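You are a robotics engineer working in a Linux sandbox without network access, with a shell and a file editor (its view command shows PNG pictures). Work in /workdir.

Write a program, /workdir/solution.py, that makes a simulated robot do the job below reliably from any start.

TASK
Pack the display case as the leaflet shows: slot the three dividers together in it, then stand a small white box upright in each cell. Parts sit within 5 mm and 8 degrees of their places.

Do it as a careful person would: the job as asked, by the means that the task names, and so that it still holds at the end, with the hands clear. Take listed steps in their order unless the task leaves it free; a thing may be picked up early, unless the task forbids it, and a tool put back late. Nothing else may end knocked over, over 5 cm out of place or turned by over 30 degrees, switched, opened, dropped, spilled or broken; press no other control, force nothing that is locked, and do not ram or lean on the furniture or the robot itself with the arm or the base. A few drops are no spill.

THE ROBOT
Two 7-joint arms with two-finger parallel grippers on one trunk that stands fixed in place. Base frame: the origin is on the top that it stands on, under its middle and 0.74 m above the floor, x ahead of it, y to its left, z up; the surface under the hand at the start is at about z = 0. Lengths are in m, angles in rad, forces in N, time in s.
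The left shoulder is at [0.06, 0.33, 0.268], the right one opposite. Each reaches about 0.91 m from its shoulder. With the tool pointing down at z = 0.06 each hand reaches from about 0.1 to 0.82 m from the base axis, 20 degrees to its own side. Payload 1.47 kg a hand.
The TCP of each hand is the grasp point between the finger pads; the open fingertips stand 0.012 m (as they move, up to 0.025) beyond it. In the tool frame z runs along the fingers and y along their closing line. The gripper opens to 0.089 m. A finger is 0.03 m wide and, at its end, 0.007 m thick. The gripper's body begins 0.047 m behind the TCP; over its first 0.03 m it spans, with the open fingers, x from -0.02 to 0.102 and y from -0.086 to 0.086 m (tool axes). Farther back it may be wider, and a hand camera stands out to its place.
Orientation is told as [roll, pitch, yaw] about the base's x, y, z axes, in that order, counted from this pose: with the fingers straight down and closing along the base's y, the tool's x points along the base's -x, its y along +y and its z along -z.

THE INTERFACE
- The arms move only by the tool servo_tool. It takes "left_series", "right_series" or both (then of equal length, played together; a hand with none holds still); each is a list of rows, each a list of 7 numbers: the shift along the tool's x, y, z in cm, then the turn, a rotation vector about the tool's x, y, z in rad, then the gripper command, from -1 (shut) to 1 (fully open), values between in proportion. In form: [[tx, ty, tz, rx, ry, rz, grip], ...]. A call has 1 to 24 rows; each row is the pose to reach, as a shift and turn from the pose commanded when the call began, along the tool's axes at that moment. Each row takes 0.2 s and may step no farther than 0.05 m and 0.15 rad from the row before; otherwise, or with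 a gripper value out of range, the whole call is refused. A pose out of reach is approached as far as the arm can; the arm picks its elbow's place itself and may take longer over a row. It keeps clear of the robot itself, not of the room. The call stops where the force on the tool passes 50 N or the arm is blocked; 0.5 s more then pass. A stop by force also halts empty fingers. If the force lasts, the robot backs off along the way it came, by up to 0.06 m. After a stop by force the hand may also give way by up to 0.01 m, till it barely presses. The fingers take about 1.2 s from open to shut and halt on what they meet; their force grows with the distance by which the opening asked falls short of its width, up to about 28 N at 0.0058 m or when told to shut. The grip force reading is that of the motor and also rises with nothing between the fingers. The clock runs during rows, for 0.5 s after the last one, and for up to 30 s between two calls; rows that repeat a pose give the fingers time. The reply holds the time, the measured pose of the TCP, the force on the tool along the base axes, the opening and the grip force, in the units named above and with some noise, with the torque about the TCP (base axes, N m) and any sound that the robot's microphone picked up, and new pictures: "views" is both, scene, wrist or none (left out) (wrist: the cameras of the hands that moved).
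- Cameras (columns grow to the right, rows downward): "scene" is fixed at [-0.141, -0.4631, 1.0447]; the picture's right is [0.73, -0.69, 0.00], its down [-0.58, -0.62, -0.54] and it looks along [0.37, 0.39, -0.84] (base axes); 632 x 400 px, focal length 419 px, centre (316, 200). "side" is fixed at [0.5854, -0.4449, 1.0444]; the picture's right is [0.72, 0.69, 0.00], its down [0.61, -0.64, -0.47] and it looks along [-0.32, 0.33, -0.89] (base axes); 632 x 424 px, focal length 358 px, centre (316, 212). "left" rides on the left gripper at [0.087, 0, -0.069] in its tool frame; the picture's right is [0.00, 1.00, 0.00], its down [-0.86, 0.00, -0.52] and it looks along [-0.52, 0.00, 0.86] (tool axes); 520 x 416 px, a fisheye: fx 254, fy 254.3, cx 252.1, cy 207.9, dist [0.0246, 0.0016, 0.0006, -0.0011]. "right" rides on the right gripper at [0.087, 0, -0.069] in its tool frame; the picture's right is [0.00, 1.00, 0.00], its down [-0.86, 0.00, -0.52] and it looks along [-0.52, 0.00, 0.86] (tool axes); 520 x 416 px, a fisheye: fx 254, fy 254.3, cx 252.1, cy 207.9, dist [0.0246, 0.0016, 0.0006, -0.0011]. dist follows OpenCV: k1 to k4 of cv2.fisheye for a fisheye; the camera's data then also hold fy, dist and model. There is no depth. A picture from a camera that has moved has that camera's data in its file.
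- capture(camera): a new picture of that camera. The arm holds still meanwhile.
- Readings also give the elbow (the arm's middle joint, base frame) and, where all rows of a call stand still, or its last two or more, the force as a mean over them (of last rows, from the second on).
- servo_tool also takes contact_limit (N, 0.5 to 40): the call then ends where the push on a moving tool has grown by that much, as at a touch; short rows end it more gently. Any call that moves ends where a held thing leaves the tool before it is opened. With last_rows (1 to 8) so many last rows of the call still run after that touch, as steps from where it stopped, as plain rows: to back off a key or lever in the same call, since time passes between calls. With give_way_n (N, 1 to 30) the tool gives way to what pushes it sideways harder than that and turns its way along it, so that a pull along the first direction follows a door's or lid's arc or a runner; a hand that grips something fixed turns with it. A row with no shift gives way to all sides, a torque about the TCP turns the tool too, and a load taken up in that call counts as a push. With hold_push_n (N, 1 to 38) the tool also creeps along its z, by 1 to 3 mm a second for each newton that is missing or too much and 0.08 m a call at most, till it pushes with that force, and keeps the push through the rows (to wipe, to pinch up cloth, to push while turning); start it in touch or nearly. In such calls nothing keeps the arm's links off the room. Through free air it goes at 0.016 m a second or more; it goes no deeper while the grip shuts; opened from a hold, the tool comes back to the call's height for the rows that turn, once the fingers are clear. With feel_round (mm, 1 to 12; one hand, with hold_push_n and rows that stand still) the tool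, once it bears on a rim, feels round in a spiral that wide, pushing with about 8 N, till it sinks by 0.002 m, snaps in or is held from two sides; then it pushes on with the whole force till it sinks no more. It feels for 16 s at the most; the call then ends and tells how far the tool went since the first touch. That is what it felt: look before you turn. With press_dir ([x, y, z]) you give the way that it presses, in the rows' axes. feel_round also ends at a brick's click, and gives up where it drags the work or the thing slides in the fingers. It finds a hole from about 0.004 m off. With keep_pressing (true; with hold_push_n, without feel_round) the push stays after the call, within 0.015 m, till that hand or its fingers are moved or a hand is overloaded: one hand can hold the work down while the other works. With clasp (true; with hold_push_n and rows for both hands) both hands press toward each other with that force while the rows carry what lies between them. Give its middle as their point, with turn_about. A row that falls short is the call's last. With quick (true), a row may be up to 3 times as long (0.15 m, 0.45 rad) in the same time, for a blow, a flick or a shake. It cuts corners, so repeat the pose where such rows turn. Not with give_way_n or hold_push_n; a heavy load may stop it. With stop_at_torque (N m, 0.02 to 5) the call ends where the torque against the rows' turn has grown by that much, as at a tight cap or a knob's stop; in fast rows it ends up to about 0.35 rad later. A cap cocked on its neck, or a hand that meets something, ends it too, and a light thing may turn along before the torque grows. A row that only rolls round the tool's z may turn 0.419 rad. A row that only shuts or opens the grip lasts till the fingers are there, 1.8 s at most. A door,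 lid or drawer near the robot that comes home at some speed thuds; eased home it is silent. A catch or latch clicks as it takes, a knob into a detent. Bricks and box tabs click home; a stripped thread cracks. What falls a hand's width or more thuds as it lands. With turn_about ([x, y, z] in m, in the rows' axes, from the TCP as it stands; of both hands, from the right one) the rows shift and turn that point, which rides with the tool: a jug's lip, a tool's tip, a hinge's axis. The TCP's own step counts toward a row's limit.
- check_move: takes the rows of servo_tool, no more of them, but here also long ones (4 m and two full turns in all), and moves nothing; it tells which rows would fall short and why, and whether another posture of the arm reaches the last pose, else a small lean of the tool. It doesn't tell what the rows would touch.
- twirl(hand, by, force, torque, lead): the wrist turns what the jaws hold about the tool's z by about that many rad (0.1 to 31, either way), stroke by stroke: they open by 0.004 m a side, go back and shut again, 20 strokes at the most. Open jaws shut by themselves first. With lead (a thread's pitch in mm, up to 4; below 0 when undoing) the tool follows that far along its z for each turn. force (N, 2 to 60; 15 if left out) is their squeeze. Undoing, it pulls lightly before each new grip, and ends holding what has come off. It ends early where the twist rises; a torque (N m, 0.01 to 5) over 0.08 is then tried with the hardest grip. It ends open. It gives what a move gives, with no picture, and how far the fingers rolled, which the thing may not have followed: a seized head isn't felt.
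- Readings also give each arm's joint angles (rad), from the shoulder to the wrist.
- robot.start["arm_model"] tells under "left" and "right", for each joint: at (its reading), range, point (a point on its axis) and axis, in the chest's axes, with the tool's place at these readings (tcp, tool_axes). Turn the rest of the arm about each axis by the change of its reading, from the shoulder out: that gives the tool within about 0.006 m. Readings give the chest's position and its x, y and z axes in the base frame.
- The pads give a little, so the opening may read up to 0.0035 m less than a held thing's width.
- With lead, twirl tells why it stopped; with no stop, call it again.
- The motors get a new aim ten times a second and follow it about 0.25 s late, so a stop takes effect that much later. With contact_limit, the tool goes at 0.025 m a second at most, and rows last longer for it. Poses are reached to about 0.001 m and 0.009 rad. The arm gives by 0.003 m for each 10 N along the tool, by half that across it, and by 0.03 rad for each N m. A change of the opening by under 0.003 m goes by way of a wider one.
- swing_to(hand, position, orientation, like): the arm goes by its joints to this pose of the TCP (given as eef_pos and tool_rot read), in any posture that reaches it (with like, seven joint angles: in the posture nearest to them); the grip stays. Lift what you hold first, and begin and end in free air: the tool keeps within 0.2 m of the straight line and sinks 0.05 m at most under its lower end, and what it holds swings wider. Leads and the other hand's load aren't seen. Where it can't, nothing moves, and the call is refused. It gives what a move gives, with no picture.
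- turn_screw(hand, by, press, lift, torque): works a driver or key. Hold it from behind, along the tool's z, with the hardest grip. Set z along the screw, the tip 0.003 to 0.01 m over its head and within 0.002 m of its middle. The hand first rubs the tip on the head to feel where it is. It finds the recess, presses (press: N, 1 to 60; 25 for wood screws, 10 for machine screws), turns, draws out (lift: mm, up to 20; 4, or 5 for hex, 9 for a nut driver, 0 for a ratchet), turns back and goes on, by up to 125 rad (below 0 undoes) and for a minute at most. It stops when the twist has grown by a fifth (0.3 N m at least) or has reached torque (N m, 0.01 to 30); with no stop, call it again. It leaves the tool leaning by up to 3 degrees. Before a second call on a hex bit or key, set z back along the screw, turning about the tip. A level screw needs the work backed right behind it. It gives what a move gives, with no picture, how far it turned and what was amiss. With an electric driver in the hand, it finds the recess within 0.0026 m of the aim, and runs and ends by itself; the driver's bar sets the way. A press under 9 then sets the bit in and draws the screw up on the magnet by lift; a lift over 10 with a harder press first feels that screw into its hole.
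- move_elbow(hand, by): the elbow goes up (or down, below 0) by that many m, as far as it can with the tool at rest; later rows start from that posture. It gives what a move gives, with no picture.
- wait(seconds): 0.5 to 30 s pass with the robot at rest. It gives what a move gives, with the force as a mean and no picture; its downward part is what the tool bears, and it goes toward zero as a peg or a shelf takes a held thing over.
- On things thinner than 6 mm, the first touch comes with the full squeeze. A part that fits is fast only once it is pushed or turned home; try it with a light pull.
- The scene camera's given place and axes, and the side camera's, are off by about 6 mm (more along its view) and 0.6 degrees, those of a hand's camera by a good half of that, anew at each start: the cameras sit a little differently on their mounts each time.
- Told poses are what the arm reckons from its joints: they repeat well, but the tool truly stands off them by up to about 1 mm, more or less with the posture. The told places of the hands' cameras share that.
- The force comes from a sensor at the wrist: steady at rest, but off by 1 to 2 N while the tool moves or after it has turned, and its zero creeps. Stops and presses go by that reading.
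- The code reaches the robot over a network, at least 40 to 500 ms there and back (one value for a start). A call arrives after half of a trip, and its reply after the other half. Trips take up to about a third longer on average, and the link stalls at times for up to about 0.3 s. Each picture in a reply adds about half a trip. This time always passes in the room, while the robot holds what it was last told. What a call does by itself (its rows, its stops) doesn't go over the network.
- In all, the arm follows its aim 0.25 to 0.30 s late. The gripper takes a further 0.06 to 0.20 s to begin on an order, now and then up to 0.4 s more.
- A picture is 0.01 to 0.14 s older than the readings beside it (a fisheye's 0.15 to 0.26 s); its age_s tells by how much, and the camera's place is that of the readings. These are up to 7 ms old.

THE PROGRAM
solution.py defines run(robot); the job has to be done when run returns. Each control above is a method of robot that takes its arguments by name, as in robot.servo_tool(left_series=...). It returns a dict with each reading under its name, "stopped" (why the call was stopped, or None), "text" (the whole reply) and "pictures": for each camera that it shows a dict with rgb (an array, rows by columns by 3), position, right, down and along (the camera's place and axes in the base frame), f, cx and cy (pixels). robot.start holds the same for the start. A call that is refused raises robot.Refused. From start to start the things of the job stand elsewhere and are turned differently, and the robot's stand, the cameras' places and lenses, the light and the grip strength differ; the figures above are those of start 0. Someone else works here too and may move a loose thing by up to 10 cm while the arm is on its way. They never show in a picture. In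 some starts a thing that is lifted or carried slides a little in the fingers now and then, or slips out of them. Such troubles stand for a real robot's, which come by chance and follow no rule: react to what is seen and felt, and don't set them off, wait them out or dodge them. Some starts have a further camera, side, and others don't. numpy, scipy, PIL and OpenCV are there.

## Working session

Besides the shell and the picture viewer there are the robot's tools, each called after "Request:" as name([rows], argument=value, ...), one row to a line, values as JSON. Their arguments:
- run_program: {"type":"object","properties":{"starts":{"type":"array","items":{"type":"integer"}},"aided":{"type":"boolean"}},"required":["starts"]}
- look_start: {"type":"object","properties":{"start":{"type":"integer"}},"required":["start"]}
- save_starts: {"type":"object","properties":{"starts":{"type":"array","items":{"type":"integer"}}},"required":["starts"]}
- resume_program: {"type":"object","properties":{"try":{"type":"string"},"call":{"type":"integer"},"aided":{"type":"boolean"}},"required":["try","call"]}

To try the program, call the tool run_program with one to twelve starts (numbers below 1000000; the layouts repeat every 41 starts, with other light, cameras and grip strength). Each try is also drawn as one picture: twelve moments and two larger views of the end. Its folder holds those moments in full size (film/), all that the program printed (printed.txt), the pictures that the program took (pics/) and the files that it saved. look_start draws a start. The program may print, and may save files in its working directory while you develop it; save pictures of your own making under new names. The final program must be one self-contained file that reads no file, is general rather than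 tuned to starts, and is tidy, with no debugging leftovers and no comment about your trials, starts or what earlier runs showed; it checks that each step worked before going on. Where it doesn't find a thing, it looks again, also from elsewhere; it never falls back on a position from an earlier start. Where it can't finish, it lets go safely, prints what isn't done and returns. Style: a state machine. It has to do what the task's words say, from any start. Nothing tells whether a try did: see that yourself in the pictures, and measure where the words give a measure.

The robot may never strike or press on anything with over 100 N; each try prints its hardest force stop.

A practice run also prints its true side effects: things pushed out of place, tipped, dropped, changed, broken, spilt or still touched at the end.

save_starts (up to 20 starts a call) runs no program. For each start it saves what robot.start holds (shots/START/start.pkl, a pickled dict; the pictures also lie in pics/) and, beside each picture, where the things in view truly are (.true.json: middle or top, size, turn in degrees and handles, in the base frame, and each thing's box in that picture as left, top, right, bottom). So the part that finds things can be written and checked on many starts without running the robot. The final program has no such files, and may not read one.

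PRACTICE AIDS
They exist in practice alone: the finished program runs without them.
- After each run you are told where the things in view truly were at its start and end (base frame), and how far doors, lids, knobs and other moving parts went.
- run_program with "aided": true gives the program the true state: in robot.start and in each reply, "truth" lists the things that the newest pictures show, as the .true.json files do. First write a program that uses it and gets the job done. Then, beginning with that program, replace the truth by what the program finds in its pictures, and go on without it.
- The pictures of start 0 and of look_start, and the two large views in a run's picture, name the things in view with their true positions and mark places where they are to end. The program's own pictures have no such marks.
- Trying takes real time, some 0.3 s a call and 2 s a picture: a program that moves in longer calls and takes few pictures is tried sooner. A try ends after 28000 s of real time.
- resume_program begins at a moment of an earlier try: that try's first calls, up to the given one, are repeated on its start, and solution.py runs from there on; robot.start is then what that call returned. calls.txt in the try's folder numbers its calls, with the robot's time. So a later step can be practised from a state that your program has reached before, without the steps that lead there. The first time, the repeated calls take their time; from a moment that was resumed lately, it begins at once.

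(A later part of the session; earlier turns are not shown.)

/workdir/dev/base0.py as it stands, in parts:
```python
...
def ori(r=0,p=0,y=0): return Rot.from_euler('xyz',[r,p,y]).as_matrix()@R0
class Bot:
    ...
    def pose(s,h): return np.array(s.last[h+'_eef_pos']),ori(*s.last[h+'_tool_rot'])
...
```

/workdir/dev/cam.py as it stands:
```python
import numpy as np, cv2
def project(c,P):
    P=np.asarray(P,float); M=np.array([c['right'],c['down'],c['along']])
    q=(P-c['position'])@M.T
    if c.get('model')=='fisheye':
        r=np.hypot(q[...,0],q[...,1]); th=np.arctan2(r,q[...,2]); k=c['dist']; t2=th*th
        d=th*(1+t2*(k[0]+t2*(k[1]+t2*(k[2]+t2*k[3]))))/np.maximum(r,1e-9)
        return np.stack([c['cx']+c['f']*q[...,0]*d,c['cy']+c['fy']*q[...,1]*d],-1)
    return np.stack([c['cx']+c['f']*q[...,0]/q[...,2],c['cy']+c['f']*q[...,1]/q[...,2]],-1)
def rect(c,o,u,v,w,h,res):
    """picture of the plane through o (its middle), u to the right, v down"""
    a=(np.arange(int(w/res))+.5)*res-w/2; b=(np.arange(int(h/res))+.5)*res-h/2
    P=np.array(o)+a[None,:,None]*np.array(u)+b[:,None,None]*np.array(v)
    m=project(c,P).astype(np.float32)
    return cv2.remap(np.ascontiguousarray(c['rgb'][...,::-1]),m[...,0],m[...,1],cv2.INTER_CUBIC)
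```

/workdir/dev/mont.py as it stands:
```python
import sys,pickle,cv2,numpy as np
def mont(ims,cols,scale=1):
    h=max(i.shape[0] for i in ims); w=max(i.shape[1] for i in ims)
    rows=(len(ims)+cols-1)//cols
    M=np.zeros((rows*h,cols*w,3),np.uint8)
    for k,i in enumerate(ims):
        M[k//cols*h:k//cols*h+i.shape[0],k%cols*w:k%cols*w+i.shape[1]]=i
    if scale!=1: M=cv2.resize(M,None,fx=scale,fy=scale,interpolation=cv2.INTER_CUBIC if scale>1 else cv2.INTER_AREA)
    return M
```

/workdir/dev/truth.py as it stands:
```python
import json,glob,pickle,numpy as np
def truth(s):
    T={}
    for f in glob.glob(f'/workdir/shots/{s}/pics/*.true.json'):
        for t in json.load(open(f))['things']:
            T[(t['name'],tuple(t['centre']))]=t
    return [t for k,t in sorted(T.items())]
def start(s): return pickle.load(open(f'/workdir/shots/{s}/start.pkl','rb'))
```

View /workdir/v/a.png

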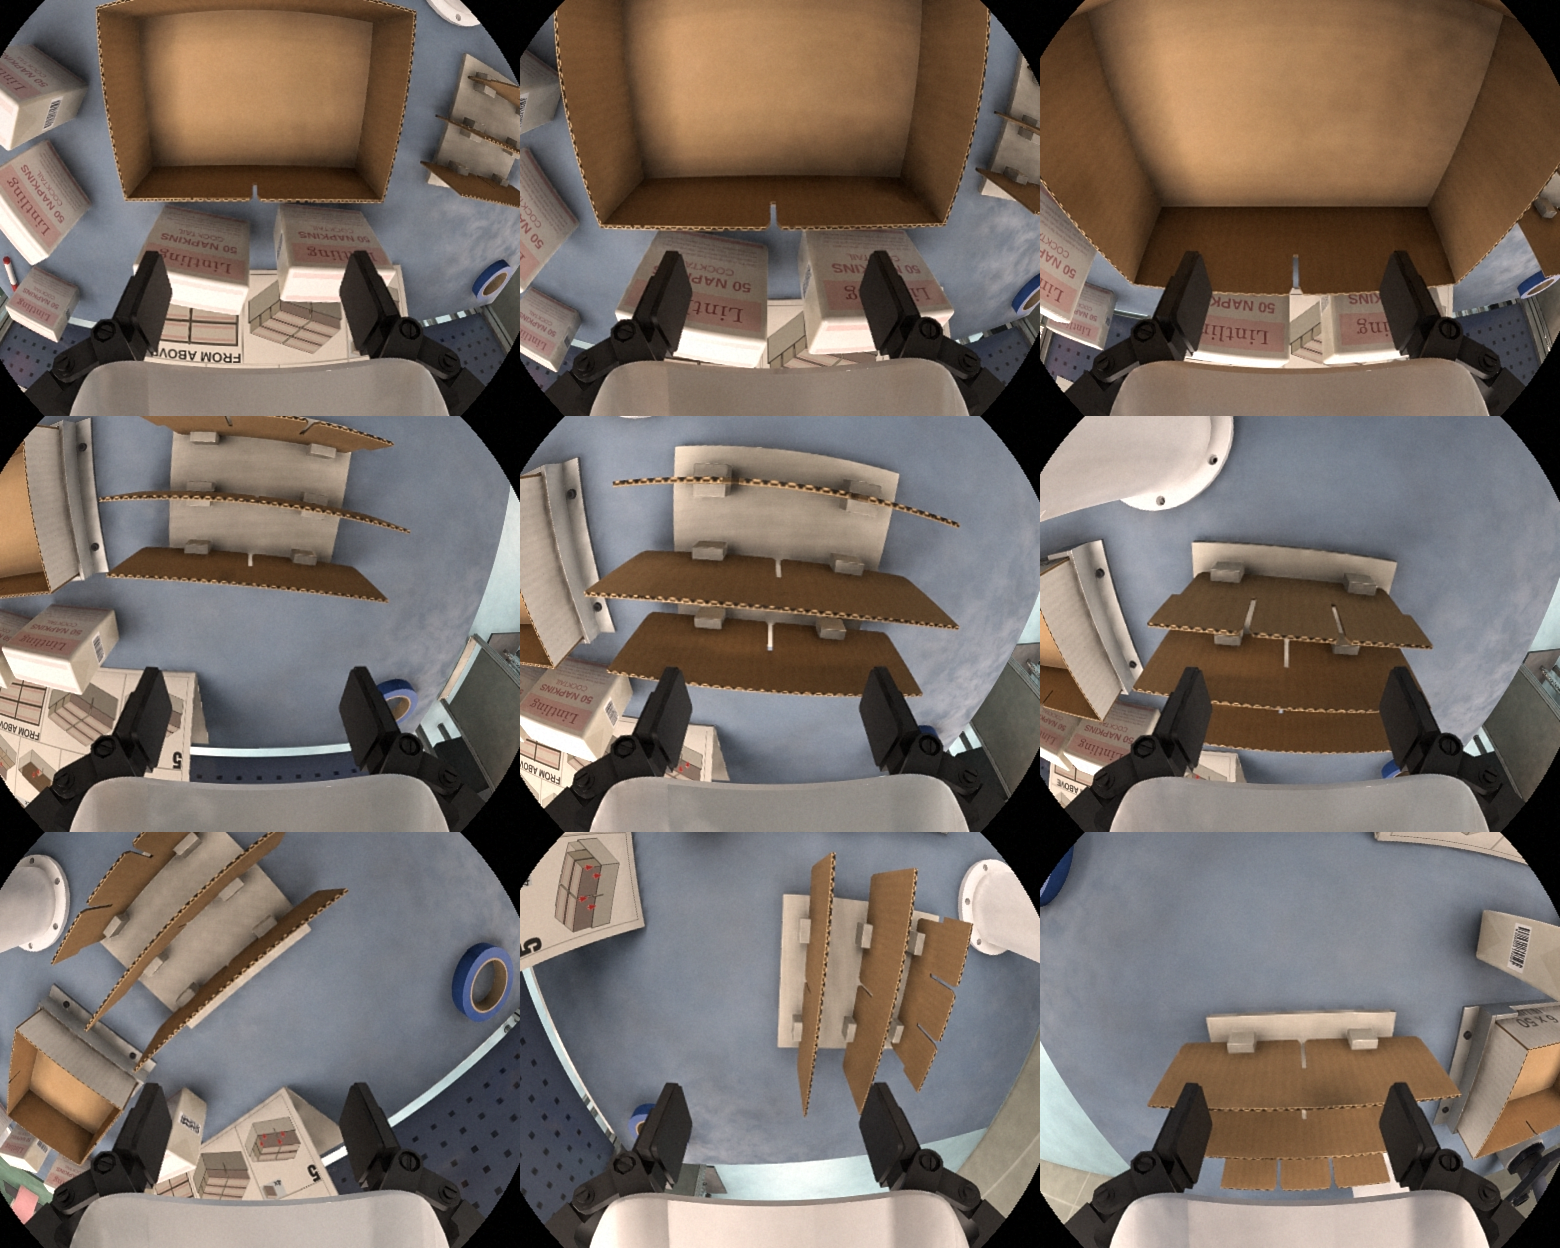

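View /workdir/v/b.png

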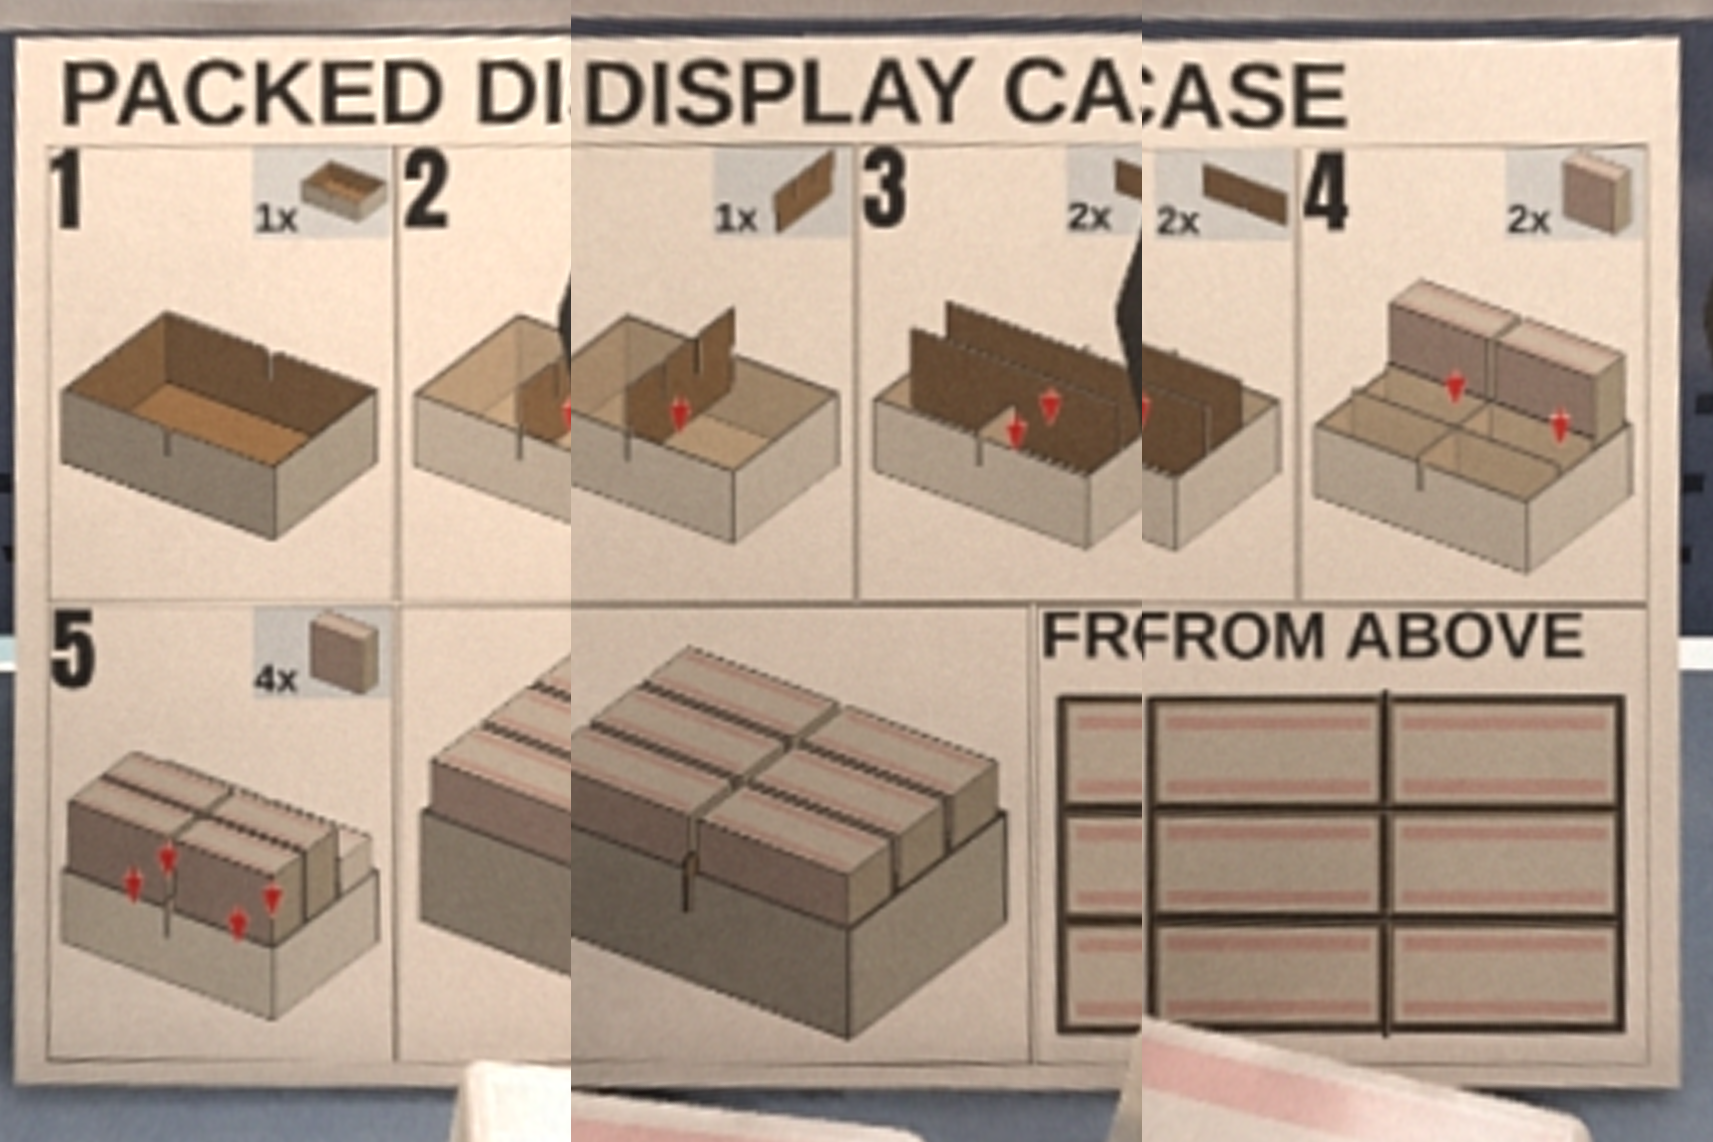

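```bash
cd /workdir/dev; cat >> cam.py <<'E'
def grid(im,w,h,res,u0=0,v0=0,sv=1,step=0.01):
    im=im.copy()
    for k in range(-40,41):
        x=int((k*step-u0+w/2)/res); y=int((sv*(k*step-v0)+h/2)/res)
        if 0<=x<im.shape[1]: cv2.line(im,(x,0),(x,8),(0,255,255)); cv2.putText(im,str(round(k*step*1000)),(x-8,20),0,.35,(0,255,255))
        if 0<=y<im.shape[0]: cv2.line(im,(0,y),(8,y),(0,255,255)); cv2.putText(im,str(round(k*step*1000)),(10,y+4),0,.35,(0,255,255))
        for j in range(-40,41):
            y=int((sv*(j*step-v0)+h/2)/res)
            if 0<=x<im.shape[1] and 0<=y<im.shape[0]: cv2.circle(im,(x,y),1,(0,255,255),-1)
    return im
E
python3 -c "
from cam import *; from mont import *
L=pickle.load(open('../runs/005_start0/log.pkl','rb'))
C=[l[2]['pictures']['left'] for l in L]
print(L[11][2]['truth'][:3])
a=np.radians(-96);u=[np.cos(a),np.sin(a),0]
r=0.00016
ims=[grid(rect(C[11],[.191,.439,.052],u,[0,0,-1],.26,.11,r),.26,.11,r,0,.044,-1),grid(rect(C[14],[.314,.427,.052],u,[0,0,-1],.26,.11,r),.26,.11,r,0,.044,-1),grid(rect(C[8],[.235+.084,.1,.04],[0,-1,0],[0,0,-1],.26,.11,r),.26,.11,r,0,.04,-1)]
cv2.imwrite('../v/b.png',mont(ims,1))
"
```

```text
[{'name': 'short divider', 'centre': [0.191, 0.439, 0.052], 'size': [0.179, 0.003, 0.088], 'yaw': -96.0, 'tilt': 0, 'foot_top_z': [0.008, 0.096]}, {'name': 'long divider', 'centre': [0.252, 0.433, 0.052], 'size': [0.239, 0.003, 0.088], 'yaw': -96.0, 'tilt': 0, 'foot_top_z': [0.008, 0.096]}, {'name': 'long divider', 'centre': [0.314, 0.427, 0.052], 'size': [0.239, 0.003, 0.088], 'yaw': -96.0, 'tilt': 0, 'foot_top_z': [0.008, 0.096]}]
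```

View /workdir/v/b.png

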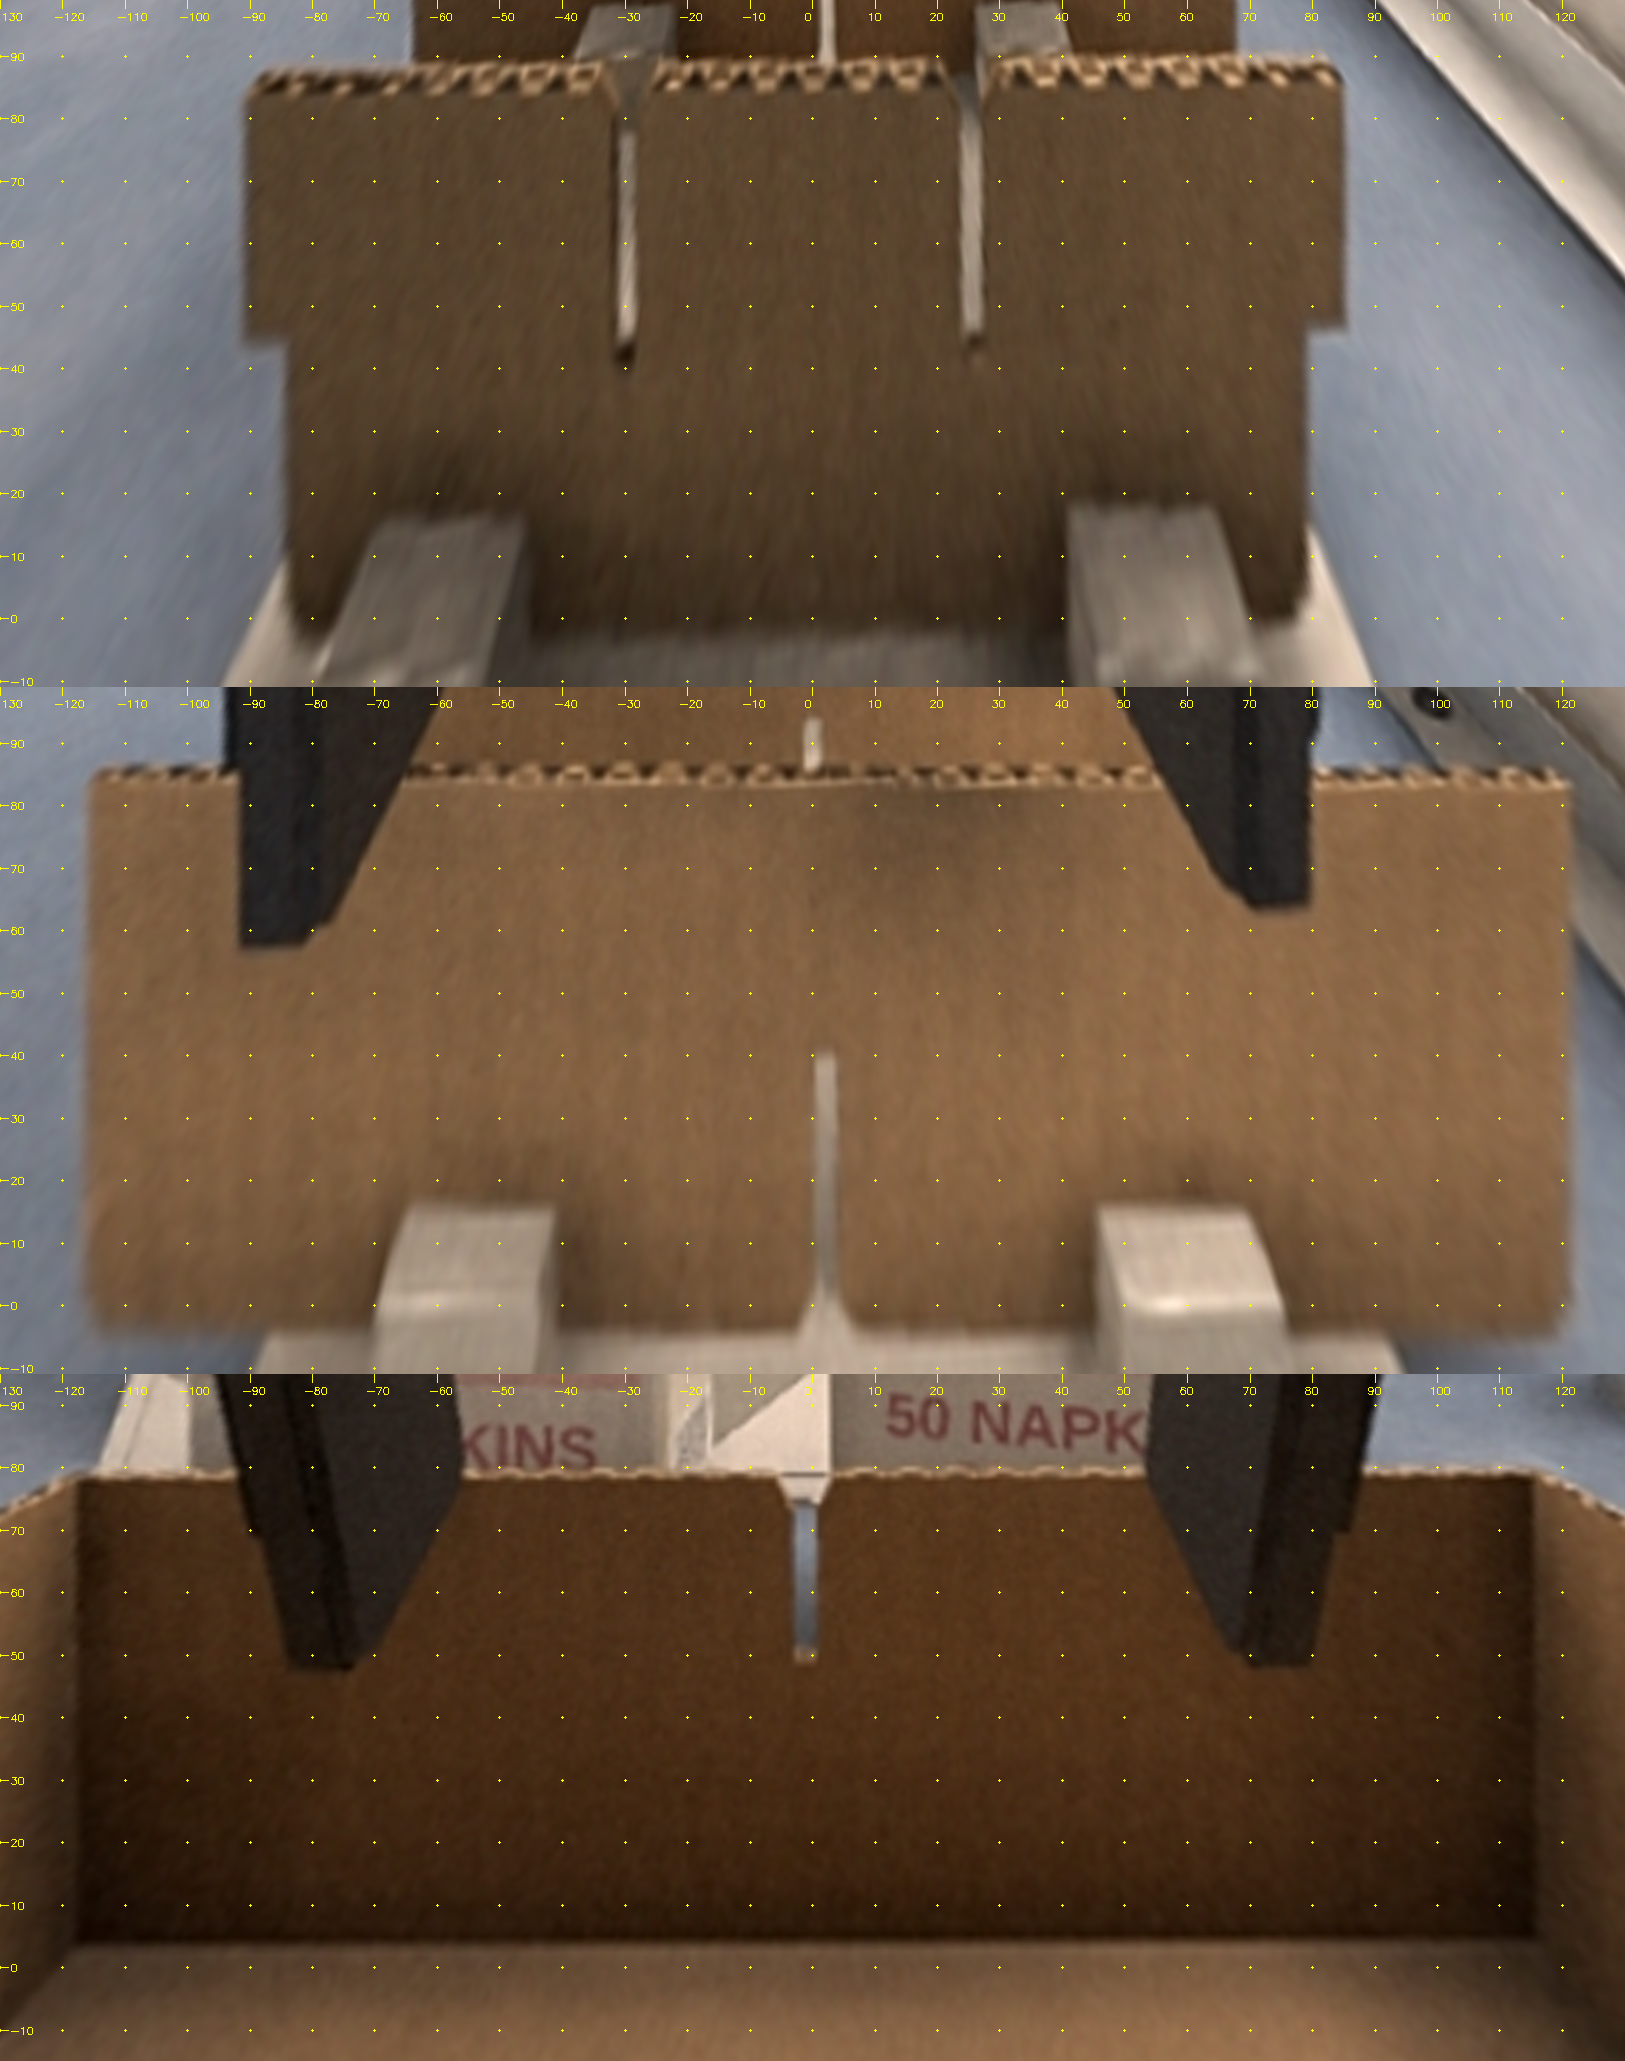

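```bash
cd /workdir/dev; cat > kin0.py <<'E'
import numpy as np
from scipy.spatial.transform import Rotation as Rot
from truth import *
np.set_printoptions(precision=4,suppress=True,linewidth=160)
def fk(m,q):
    R=np.eye(3);t=np.zeros(3);P=[];A=[]
    for i in range(7):
        p=np.array(m['point'][i]);a=np.array(m['axis'][i]);a/=np.linalg.norm(a)
        P.append(R@p+t);A.append(R@a)
        Q=Rot.from_rotvec(a*(q[i]-m['at'][i])).as_matrix()
        t=R@(p-Q@p)+t;R=R@Q
    return np.array(P),np.array(A),R@m['tcp']+t,R@np.array(m['tool_axes']).T
if __name__=='__main__':
  for s in (0,3):
    d=start(s)
    for h in('left','right'):
        P,A,p,R=fk(d['arm_model'][h],np.zeros(7))
        print(s,h);print(np.c_[P,A]);print(p);print(R)
  for s in range(0,41,3): d=start(s);print(s,d['left_joint angles'],d['right_joint angles'],d['left_elbow'],d['right_elbow'])
E
python3 kin0.py; python3 -c "
from mont import *
ims=[cv2.imread(f'../shots/{s}/pics/000_side.png') for s in range(1,10)]
cv2.imwrite('../v/a.png',mont(ims,3))"
```

```text
0 left
[[ 0.06    0.33    0.      0.      0.     -1.    ]
 [ 0.06    0.33    0.     -0.      1.      0.    ]
 [ 0.06    0.33    0.293  -0.      0.     -1.    ]
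 [ 0.1125  0.3299  0.293  -0.      1.     -0.    ]
 [ 0.035   0.33    0.6356 -0.0001  0.     -1.    ]
 [ 0.035   0.33    0.6356 -0.0001  1.      0.    ]
 [-0.041   0.33    0.7326 -0.0001  0.0001 -1.    ]]
[-0.0409  0.33    0.8824]
[[-1.     -0.0001  0.0001]
 [ 0.0001 -1.     -0.0001]
 [ 0.0001 -0.0001  1.    ]]
0 right
[[ 0.06   -0.33    0.      0.      0.      1.    ]
 [ 0.06   -0.33    0.     -0.0001  1.      0.    ]
 [ 0.06   -0.33    0.293  -0.     -0.      1.    ]
 [ 0.1124 -0.33    0.293  -0.0002  1.     -0.0001]
 [ 0.0349 -0.33    0.6356 -0.     -0.      1.    ]
 [ 0.0349 -0.33    0.6356 -0.0004  1.     -0.    ]
 [-0.0411 -0.33    0.7325 -0.0001 -0.      1.    ]]
[-0.0411 -0.33    0.8823]
[[-1.      0.0004 -0.0001]
 [-0.0004 -1.     -0.    ]
 [-0.0001 -0.      1.    ]]
3 left
[[ 0.06    0.33    0.      0.      0.     -1.    ]
 [ 0.06    0.33    0.     -0.      1.      0.    ]
 [ 0.06    0.33    0.2931  0.      0.     -1.    ]
 [ 0.1124  0.33    0.293  -0.0001  1.      0.    ]
 [ 0.0349  0.33    0.6356 -0.0001  0.     -1.    ]
 [ 0.0349  0.33    0.6356 -0.0001  1.      0.    ]
 [-0.0411  0.33    0.7326  0.     -0.     -1.    ]]
[-0.0411  0.33    0.8824]
[[-1.      0.0002 -0.    ]
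 [-0.0002 -1.      0.    ]
 [-0.      0.      1.    ]]
3 right
[[ 0.06   -0.33    0.      0.      0.      1.    ]
 [ 0.06   -0.33    0.      0.      1.      0.    ]
 [ 0.0601 -0.33    0.293   0.     -0.      1.    ]
 [ 0.1125 -0.33    0.293   0.      1.      0.    ]
 [ 0.035  -0.33    0.6355  0.0001 -0.      1.    ]
 [ 0.035  -0.33    0.6355 -0.      1.      0.    ]
 [-0.0411 -0.3301  0.7326  0.0001 -0.      1.    ]]
[-0.041  -0.3301  0.8824]
[[-1.     -0.0001  0.0001]
 [ 0.0001 -1.     -0.    ]
 [ 0.0001 -0.      1.    ]]
0 [1.794, -0.707, -1.412, 1.899, -0.705, 1.421, -2.583] [1.536, -1.082, -1.042, 2.22, -0.869, 1.642, -2.367] [0.151, 0.4978, 0.496] [0.0969, -0.578, 0.429]
3 [0.572, 0.225, 0.187, 1.445, -0.042, 1.475, -2.381] [-1.545, -0.251, -0.003, 2.21, -0.002, 1.182, 1.593] [0.152, 0.2591, 0.542] [0.059, -0.308, 0.565]
6 [0.696, -0.202, -0.014, 2.012, -0.003, 1.333, -2.457] [1.269, -0.812, -0.686, 2.157, -0.48, 1.656, -2.433] [0.0549, 0.335, 0.566] [0.0369, -0.5161, 0.4991]
9 [0.922, -0.536, -0.518, 2.239, -0.257, 1.379, -2.628] [0.663, -0.115, 0.068, 1.955, 0.009, 1.3, -2.412] [0.0141, 0.4341, 0.5432] [0.072, -0.3159, 0.5649]
12 [-1.447, -0.269, -0.012, 2.056, 0.0, 1.353, 1.684] [0.475, 0.082, 0.175, 1.597, -0.017, 1.463, -2.496] [0.056, 0.3029, 0.564] [0.1231, -0.287, 0.5561]
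15 [0.803, 0.136, 0.099, 1.66, -0.014, 1.347, -2.238] [-1.531, -0.267, -0.017, 2.039, -0.005, 1.37, 1.595] [0.12, 0.261, 0.5511] [0.0581, -0.3031, 0.5651]
18 [0.431, 0.159, 0.286, 1.665, -0.045, 1.325, -2.416] [-1.529, -0.26, -0.023, 2.155, -0.003, 1.248, 1.595] [0.1409, 0.2761, 0.5491] [0.0578, -0.305, 0.5651]
21 [-1.044, -0.335, 0.443, 2.049, 0.145, 1.398, 2.494] [0.782, 0.077, 0.079, 1.696, -0.005, 1.37, -2.279] [0.0539, 0.274, 0.5599] [0.1101, -0.274, 0.5561]
24 [0.435, 0.14, 0.265, 1.518, -0.035, 1.491, -2.442] [1.227, -0.89, -0.7, 2.288, -0.529, 1.606, -2.423] [0.137, 0.279, 0.5511] [0.024, -0.5318, 0.4831]
27 [0.426, 0.159, 0.288, 1.695, -0.047, 1.295, -2.419] [-1.529, -0.267, -0.021, 2.098, -0.005, 1.311, 1.595] [0.1409, 0.2769, 0.549] [0.0582, -0.304, 0.565]
30 [1.051, -0.703, -0.812, 2.246, -0.492, 1.44, -2.698] [0.757, -0.234, -0.087, 1.909, -0.021, 1.466, -2.466] [0.0129, 0.4901, 0.5151] [0.051, -0.345, 0.5651]
33 [1.433, -0.86, -0.761, 2.143, -0.557, 1.677, -2.332] [0.527, -0.087, -0.003, 1.984, -0.002, 1.243, -2.615] [0.0689, 0.5301, 0.488] [0.083, -0.317, 0.5641]
36 [-1.559, -0.262, 0.007, 2.149, 0.002, 1.255, 1.59] [0.407, 0.298, 0.288, 1.48, -0.086, 1.374, -2.44] [0.0599, 0.3049, 0.5651] [0.177, -0.2629, 0.5329]
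39 [1.124, 1.054, -1.904, 1.777, 0.991, 1.749, 2.346] [0.81, -0.257, -0.141, 1.948, -0.038, 1.45, -2.461] [0.2109, 0.129, 0.4278] [0.049, -0.3531, 0.5649]
```

View /workdir/v/a.png

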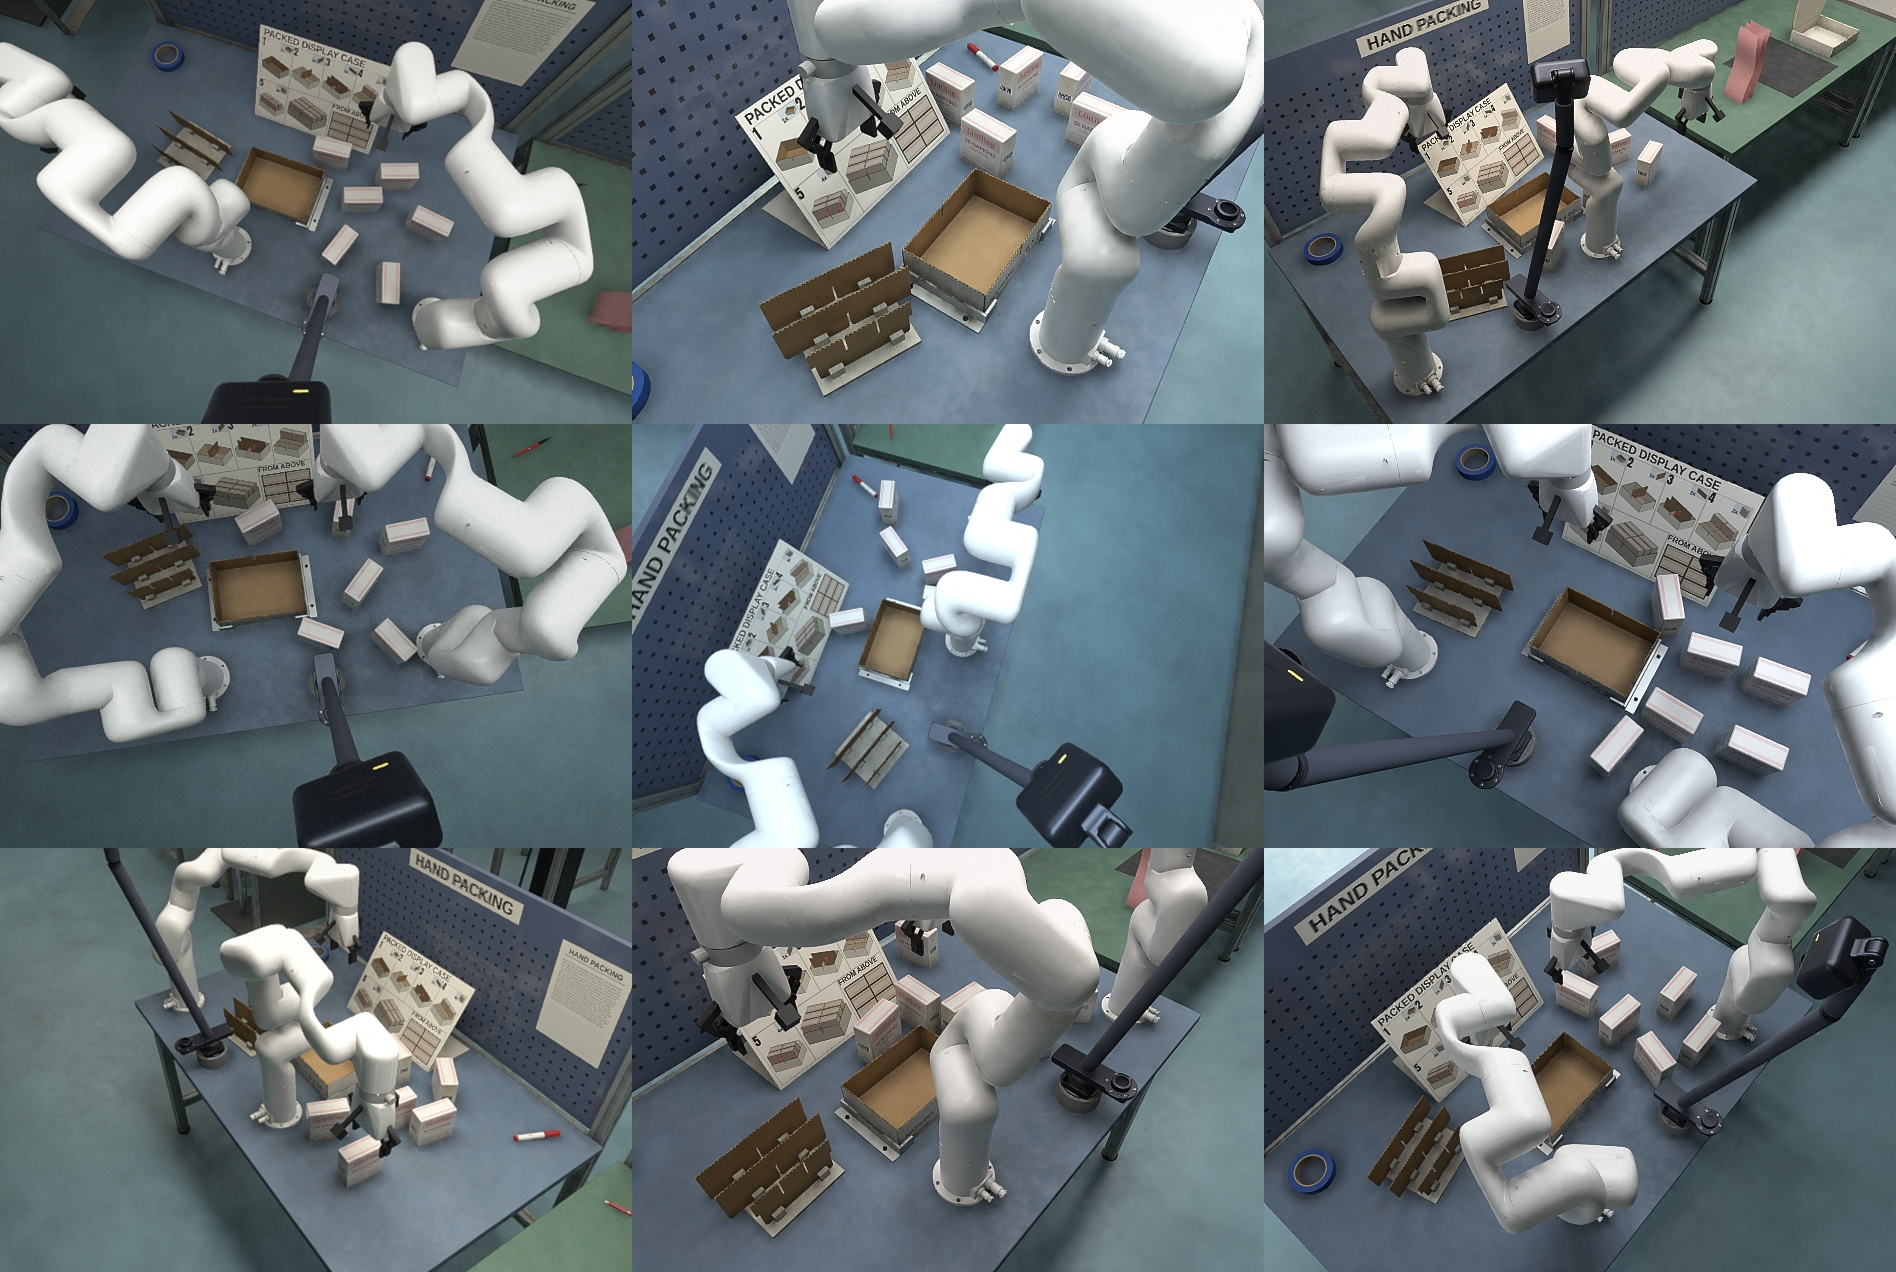

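```bash
cd /workdir/dev; python3 -c "
from truth import *
L=[]
for s in range(41):
    for t in truth(s):
        c=np.array(t['centre'][:2])
        for h,b in(('R',(.06,-.33)),('L',(.06,.33))):
            d=c-b;r=np.linalg.norm(d)
            if (t['name']=='small white box' or t['name']=='short divider') and r<0.215:
                rel=(t['yaw']-np.degrees(np.arctan2(d[1],d[0]))+90)%180-90
                L.append((round(r,3),s,h,t['name'][:5],c.tolist(),round(rel), round(np.linalg.norm(c-(.06,-b[1])),2)))
for l in sorted(L):print(*l)
B=np.array([t['centre'][:2] for s in range(41) for t in truth(s) if t['name']=='small white box'])
print(B.min(0),B.max(0),np.sort(np.linalg.norm(B,axis=1))[:8],np.sort(np.linalg.norm(B-(.06,-.33),axis=1))[-12:])
"
cd ..; cat dev/base0.py > solution.py; cat >> solution.py <<'E'
def ik(h,p,phi,flip=False):
    sg=1 if h=='right' else -1
    d=np.array(p)-[.06,-.33*sg,.268]; az=np.arctan2(d[1],d[0]); r=np.hypot(*d[:2])+(.076 if flip else -.076); z=d[2]+.2468
    l1,a1=np.hypot(.0525,.293),np.arctan2(.0525,.293); l2,a2=np.hypot(.0775,.3425),np.arctan2(-.0775,.3425)
    D=np.hypot(r,z); e=np.arccos((D*D-l1*l1-l2*l2)/2/l1/l2)
    t1=np.arctan2(r,z)-np.arctan2(l2*np.sin(e),l1+l2*np.cos(e))
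    q2=t1-a1;q4=e+a1-a2;q6=np.pi-q2-q4
    w=lambda a:(a+np.pi)%(2*np.pi)-np.pi
    if flip: return [sg*az,q2,0,q4,3.0*flip,-q6,sg*w(az-phi+np.pi)]
    return [sg*az,q2,0,q4,0,q6,sg*w(az-phi)]
def run(robot):
    b=Bot(robot);h='right'
    def show(t): print(t,b.last[h+'_eef_pos'],b.last[h+'_tool_rot'],b.last[h+'_joint angles'],b.last[h+'_elbow'],b.last['clock'],b.last['stopped'])
    def swing(p,phi,flip=0):
        q=ik(h,p,phi,flip); print('want',np.round(q,3))
        try: b.last=robot.swing_to(hand=h,position=p,orientation=[0,0,phi-np.pi],like=[float(x) for x in q]); show('swing')
        except robot.Refused as e: print('refused',e)
    def chk(p,R):
        p0,Ra=b.pose(h); d=Ra.T@(np.array(p)-p0); w=Rot.from_matrix(Ra.T@R).as_rotvec()
        t=time.time(); r=robot.check_move(**{h+'_series':[[*map(float,d*100),*map(float,w),0.6]]}); print('check',p,time.time()-t,r)
    def go(p,phi):
        R=ori(0,0,phi-np.pi); chk(p,R); b.go(h,p,R,0.6); show('go')
    swing([0.36,-0.5,0.3],0.0); print(b.last['text'])
    go([0.36,-0.5,0.11],0); go([0.36,-0.5,0.3],0); go([0.36,-0.33,0.3],1.5);  go([0.36,-0.5,0.11],1.5);go([0.26,-0.4,0.11],1.5);go([0.22,-0.4,0.11],1.5);go([0.18,-0.4,0.11],1.5); print(b.last['text'])
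    robot.capture(camera='scene')
    go([0.36,-0.5,0.3],1.5)
    swing([0.3,-0.33,0.3],1.57,1)
    go([0.26,-0.33,0.11],1.57);go([0.22,-0.33,0.11],1.57);robot.capture(camera='scene');go([0.20,-0.33,0.11],1.57);go([0.18,-0.33,0.11],1.57);robot.capture(camera='scene')
    go([0.22,-0.33,0.25],1.57)
    go([0.3,-0.33,0.3],1.57)
    swing([0.36,-0.1,0.3],1.57)
    go([0.34,0.19,0.25],1.57);go([0.34,0.25,0.25],1.57);go([0.34,0.31,0.25],1.57);go([0.34,0.31,0.2],1.57)
E
```

```text
0.124 0 R small [0.057, -0.206] 48 0.54
0.128 24 R small [0.103, -0.209] -57 0.54
0.131 6 L short [0.19, 0.313] -78 0.66
0.132 6 R small [0.095, -0.203] -88 0.53
0.132 29 R small [0.09, -0.459] 82 0.79
0.133 27 R small [0.121, -0.448] 87 0.78
0.139 4 R small [0.082, -0.193] -46 0.52
0.139 9 R small [0.075, -0.192] 7 0.52
0.14 12 R small [0.057, -0.19] 8 0.52
0.14 13 L short [0.178, 0.255] -66 0.6
0.149 22 R small [0.206, -0.301] -61 0.65
0.15 15 R small [0.065, -0.48] 39 0.81
0.151 26 R small [0.079, -0.18] -57 0.51
0.152 33 R small [0.21, -0.305] 4 0.65
0.154 17 R small [0.152, -0.206] 51 0.54
0.154 30 R small [0.202, -0.271] 53 0.62
0.158 7 R small [0.133, -0.47] 39 0.8
0.159 5 R small [0.177, -0.437] 50 0.78
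0.16 3 R small [0.121, -0.182] 52 0.52
0.162 9 R small [0.213, -0.278] 72 0.63
0.162 11 R small [0.099, -0.173] -47 0.5
0.163 6 R small [0.213, -0.275] 67 0.62
0.163 38 R small [0.102, -0.173] 89 0.5
0.163 39 R small [0.163, -0.204] 11 0.54
0.166 8 R small [0.16, -0.197] -12 0.54
0.169 28 R small [0.09, -0.496] 10 0.83
0.17 0 L short [0.191, 0.439] 44 0.78
0.172 13 R small [0.211, -0.412] 45 0.76
0.173 22 R small [0.043, -0.158] -86 0.49
0.174 1 R small [0.107, -0.162] -58 0.49
0.175 22 L short [0.229, 0.377] -79 0.73
0.176 30 L short [0.163, 0.473] 47 0.81
0.176 35 R small [0.122, -0.495] 73 0.83
0.177 10 R small [0.067, -0.153] -10 0.48
0.182 33 L short [0.157, 0.484] 56 0.82
0.185 13 R small [0.092, -0.148] 45 0.48
0.189 31 R small [0.212, -0.218] -19 0.57
0.189 37 R small [0.162, -0.171] -4 0.51
0.191 14 L short [0.197, 0.463] 19 0.8
0.191 25 R small [0.078, -0.14] 2 0.47
0.192 39 L short [0.182, 0.478] 56 0.82
0.193 21 R small [0.114, -0.145] 62 0.48
0.199 24 L short [0.258, 0.35] 58 0.71
0.2 14 R small [0.255, -0.374] -86 0.73
0.202 13 R small [0.116, -0.524] 47 0.86
0.203 3 R small [0.211, -0.465] -34 0.81
0.203 20 R small [0.107, -0.133] -21 0.47
0.203 36 R small [0.153, -0.149] 56 0.49
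0.204 12 L short [0.171, 0.501] 65 0.84
0.204 19 L small [0.106, 0.131] -88 0.46
0.204 34 L short [0.173, 0.5] 42 0.84
0.209 6 R small [0.227, -0.455] -49 0.8
0.21 23 R small [0.2, -0.174] -67 0.52
0.212 21 L small [0.079, 0.119] 80 0.45
0.212 32 L small [0.127, 0.129] -35 0.46
0.213 15 R small [0.233, -0.455] 24 0.8
0.215 14 R small [0.11, -0.121] 0 0.45
[ 0.043 -0.753] [0.624 0.3  ] [0.12120231 0.12303252 0.12662148 0.12701575 0.13055267 0.1329436
 0.13824616 0.14046352] [0.60192774 0.61106219 0.61498374 0.61794498 0.62368662 0.64900693
 0.65206211 0.65610975 0.69649767 0.72149082 0.7341553  0.73989459]
```

Request:
run_program(starts=[40], aided=true)

```text
start 40: the program ran to its end; ended at 43 s after 42 calls; force stops 0; side effects: none; picture: runs/006_start40/film.png
truly, at the start (base frame, m): short divider middle [0.134, 0.571, 0.052], turned -60.0 degrees; long divider middle [0.187, 0.603, 0.052], turned -60.0 degrees; long divider middle [0.241, 0.634, 0.052], turned -60.0 degrees; small white box middle [0.176, 0.048, 0.058], turned 119.0 degrees; small white box middle [0.262, -0.143, 0.058], turned 143.0 degrees; small white box middle [0.291, 0.031, 0.058], turned -85.0 degrees; small white box middle [0.476, 0.041, 0.058], turned -69.0 degrees; small white box middle [0.444, 0.202, 0.058], turned 117.0 degrees; small white box middle [0.392, -0.162, 0.058], turned 119.0 degrees; display case middle [0.285, 0.25, 0.04], turned -90.0 degrees; divider stand middle [0.187, 0.603, 0.015], turned -60.0 degrees; leaflet middle [0.62, 0.356, 0.133], turned -87.0 degrees
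truly, at the end (base frame, m): short divider middle [0.134, 0.571, 0.052], turned -60.0 degrees; long divider middle [0.187, 0.603, 0.052], turned -60.0 degrees; long divider middle [0.241, 0.634, 0.052], turned -60.0 degrees; small white box middle [0.176, 0.048, 0.058], turned 119.0 degrees; small white box middle [0.262, -0.143, 0.058], turned 143.0 degrees; small white box middle [0.291, 0.031, 0.058], turned -85.0 degrees; small white box middle [0.476, 0.041, 0.058], turned -69.0 degrees; small white box middle [0.444, 0.202, 0.058], turned 117.0 degrees; small white box middle [0.392, -0.162, 0.058], turned 119.0 degrees; display case middle [0.285, 0.25, 0.04], turned -90.0 degrees; leaflet middle [0.62, 0.356, 0.133], turned -87.0 degrees; divider stand middle [0.187, 0.603, 0.015], turned -60.0 degrees
0.174, 0.08], 'yaw': -90.0, 'tilt': 0, 'foot_top_z': [0.0, 0.08]}, {'name': 'leaflet', 'centre': [0.62, 0.356, 0.133], 'size': [0.42, 0.193, 0.265], 'yaw': -87.0, 'tilt': 0, 'foot_top_z': [0.0, 0.265]}, {'name': 'divider stand', 'centre': [0.187, 0.603, 0.015], 'size': [0.18, 0.18, 0.03], 'yaw': -60.0, 'tilt': 0, 'foot_top_z': [0.0, 0.03]}], 'pictures': {}}
go [0.34, 0.2938, 0.2497] [0.002, 0.002, -1.572] [1.105, 1.038, 0.209, 0.398, -0.183, 1.71, -0.382] [0.1751, -0.0762, 0.372] 41.4 None
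check [0.34, 0.31, 0.2] 0.12800216674804688 {'stopped': None, 'text': 'every row is in reach', 'every row is in reach': '', 'truth': [{'name': 'short divider', 'centre': [0.134, 0.571, 0.052], 'size': [0.179, 0.003, 0.088], 'yaw': -60.0, 'tilt': 0, 'foot_top_z': [0.008, 0.096]}, {'name': 'long divider', 'centre': [0.187, 0.603, 0.052], 'size': [0.239, 0.003, 0.088], 'yaw': -60.0, 'tilt': 0, 'foot_top_z': [0.008, 0.096]}, {'name': 'long divider', 'centre': [0.241, 0.634, 0.052], 'size': [0.239, 0.003, 0.088], 'yaw': -60.0, 'tilt': 0, 'foot_top_z': [0.008, 0.096]}, {'name': 'small white box', 'centre': [0.176, 0.048, 0.058], 'size': [0.115, 0.05, 0.115], 'yaw': 119.0, 'tilt': 0, 'foot_top_z': [0.0, 0.115]}, {'name': 'small white box', 'centre': [0.262, -0.143, 0.058], 'size': [0.115, 0.05, 0.115], 'yaw': 143.0, 'tilt': 0, 'foot_top_z': [0.0, 0.115]}, {'name': 'small white box', 'centre': [0.291, 0.031, 0.058], 'size': [0.115, 0.05, 0.115], 'yaw': -85.0, 'tilt': 0, 'foot_top_z': [0.0, 0.115]}, {'name': 'small white box', 'centre': [0.476, 0.041, 0.058], 'size': [0.115, 0.05, 0.115], 'yaw': -69.0, 'tilt': 0, 'foot_top_z': [0.0, 0.115]}, {'name': 'small white box', 'centre': [0.444, 0.202, 0.058], 'size': [0.115, 0.05, 0.115], 'yaw': 117.0, 'tilt': 0, 'foot_top_z': [0.0, 0.115]}, {'name': 'small white box', 'centre': [0.392, -0.162, 0.058], 'size': [0.115, 0.05, 0.115], 'yaw': 119.0, 'tilt': 0, 'foot_top_z': [0.0, 0.115]}, {'name': 'display case', 'centre': [0.285, 0.25, 0.04], 'size': [0.247, 0.174, 0.08], 'yaw': -90.0, 'tilt': 0, 'foot_top_z': [0.0, 0.08]}, {'name': 'leaflet', 'centre': [0.62, 0.356, 0.133], 'size': [0.42, 0.193, 0.265], 'yaw': -87.0, 'tilt': 0, 'foot_top_z': [0.0, 0.265]}, {'name': 'divider stand', 'centre': [0.187, 0.603, 0.015], 'size': [0.18, 0.18, 0.03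], 'yaw': -60.0, 'tilt': 0, 'foot_top_z': [0.0, 0.03]}], 'pictures': {}}
go [0.3405, 0.3098, 0.2014] [0.002, 0.0, -1.572] [1.1, 1.058, 0.216, 0.51, -0.19, 1.583, -0.365] [0.1772, -0.075, 0.367] 42.6 None
```

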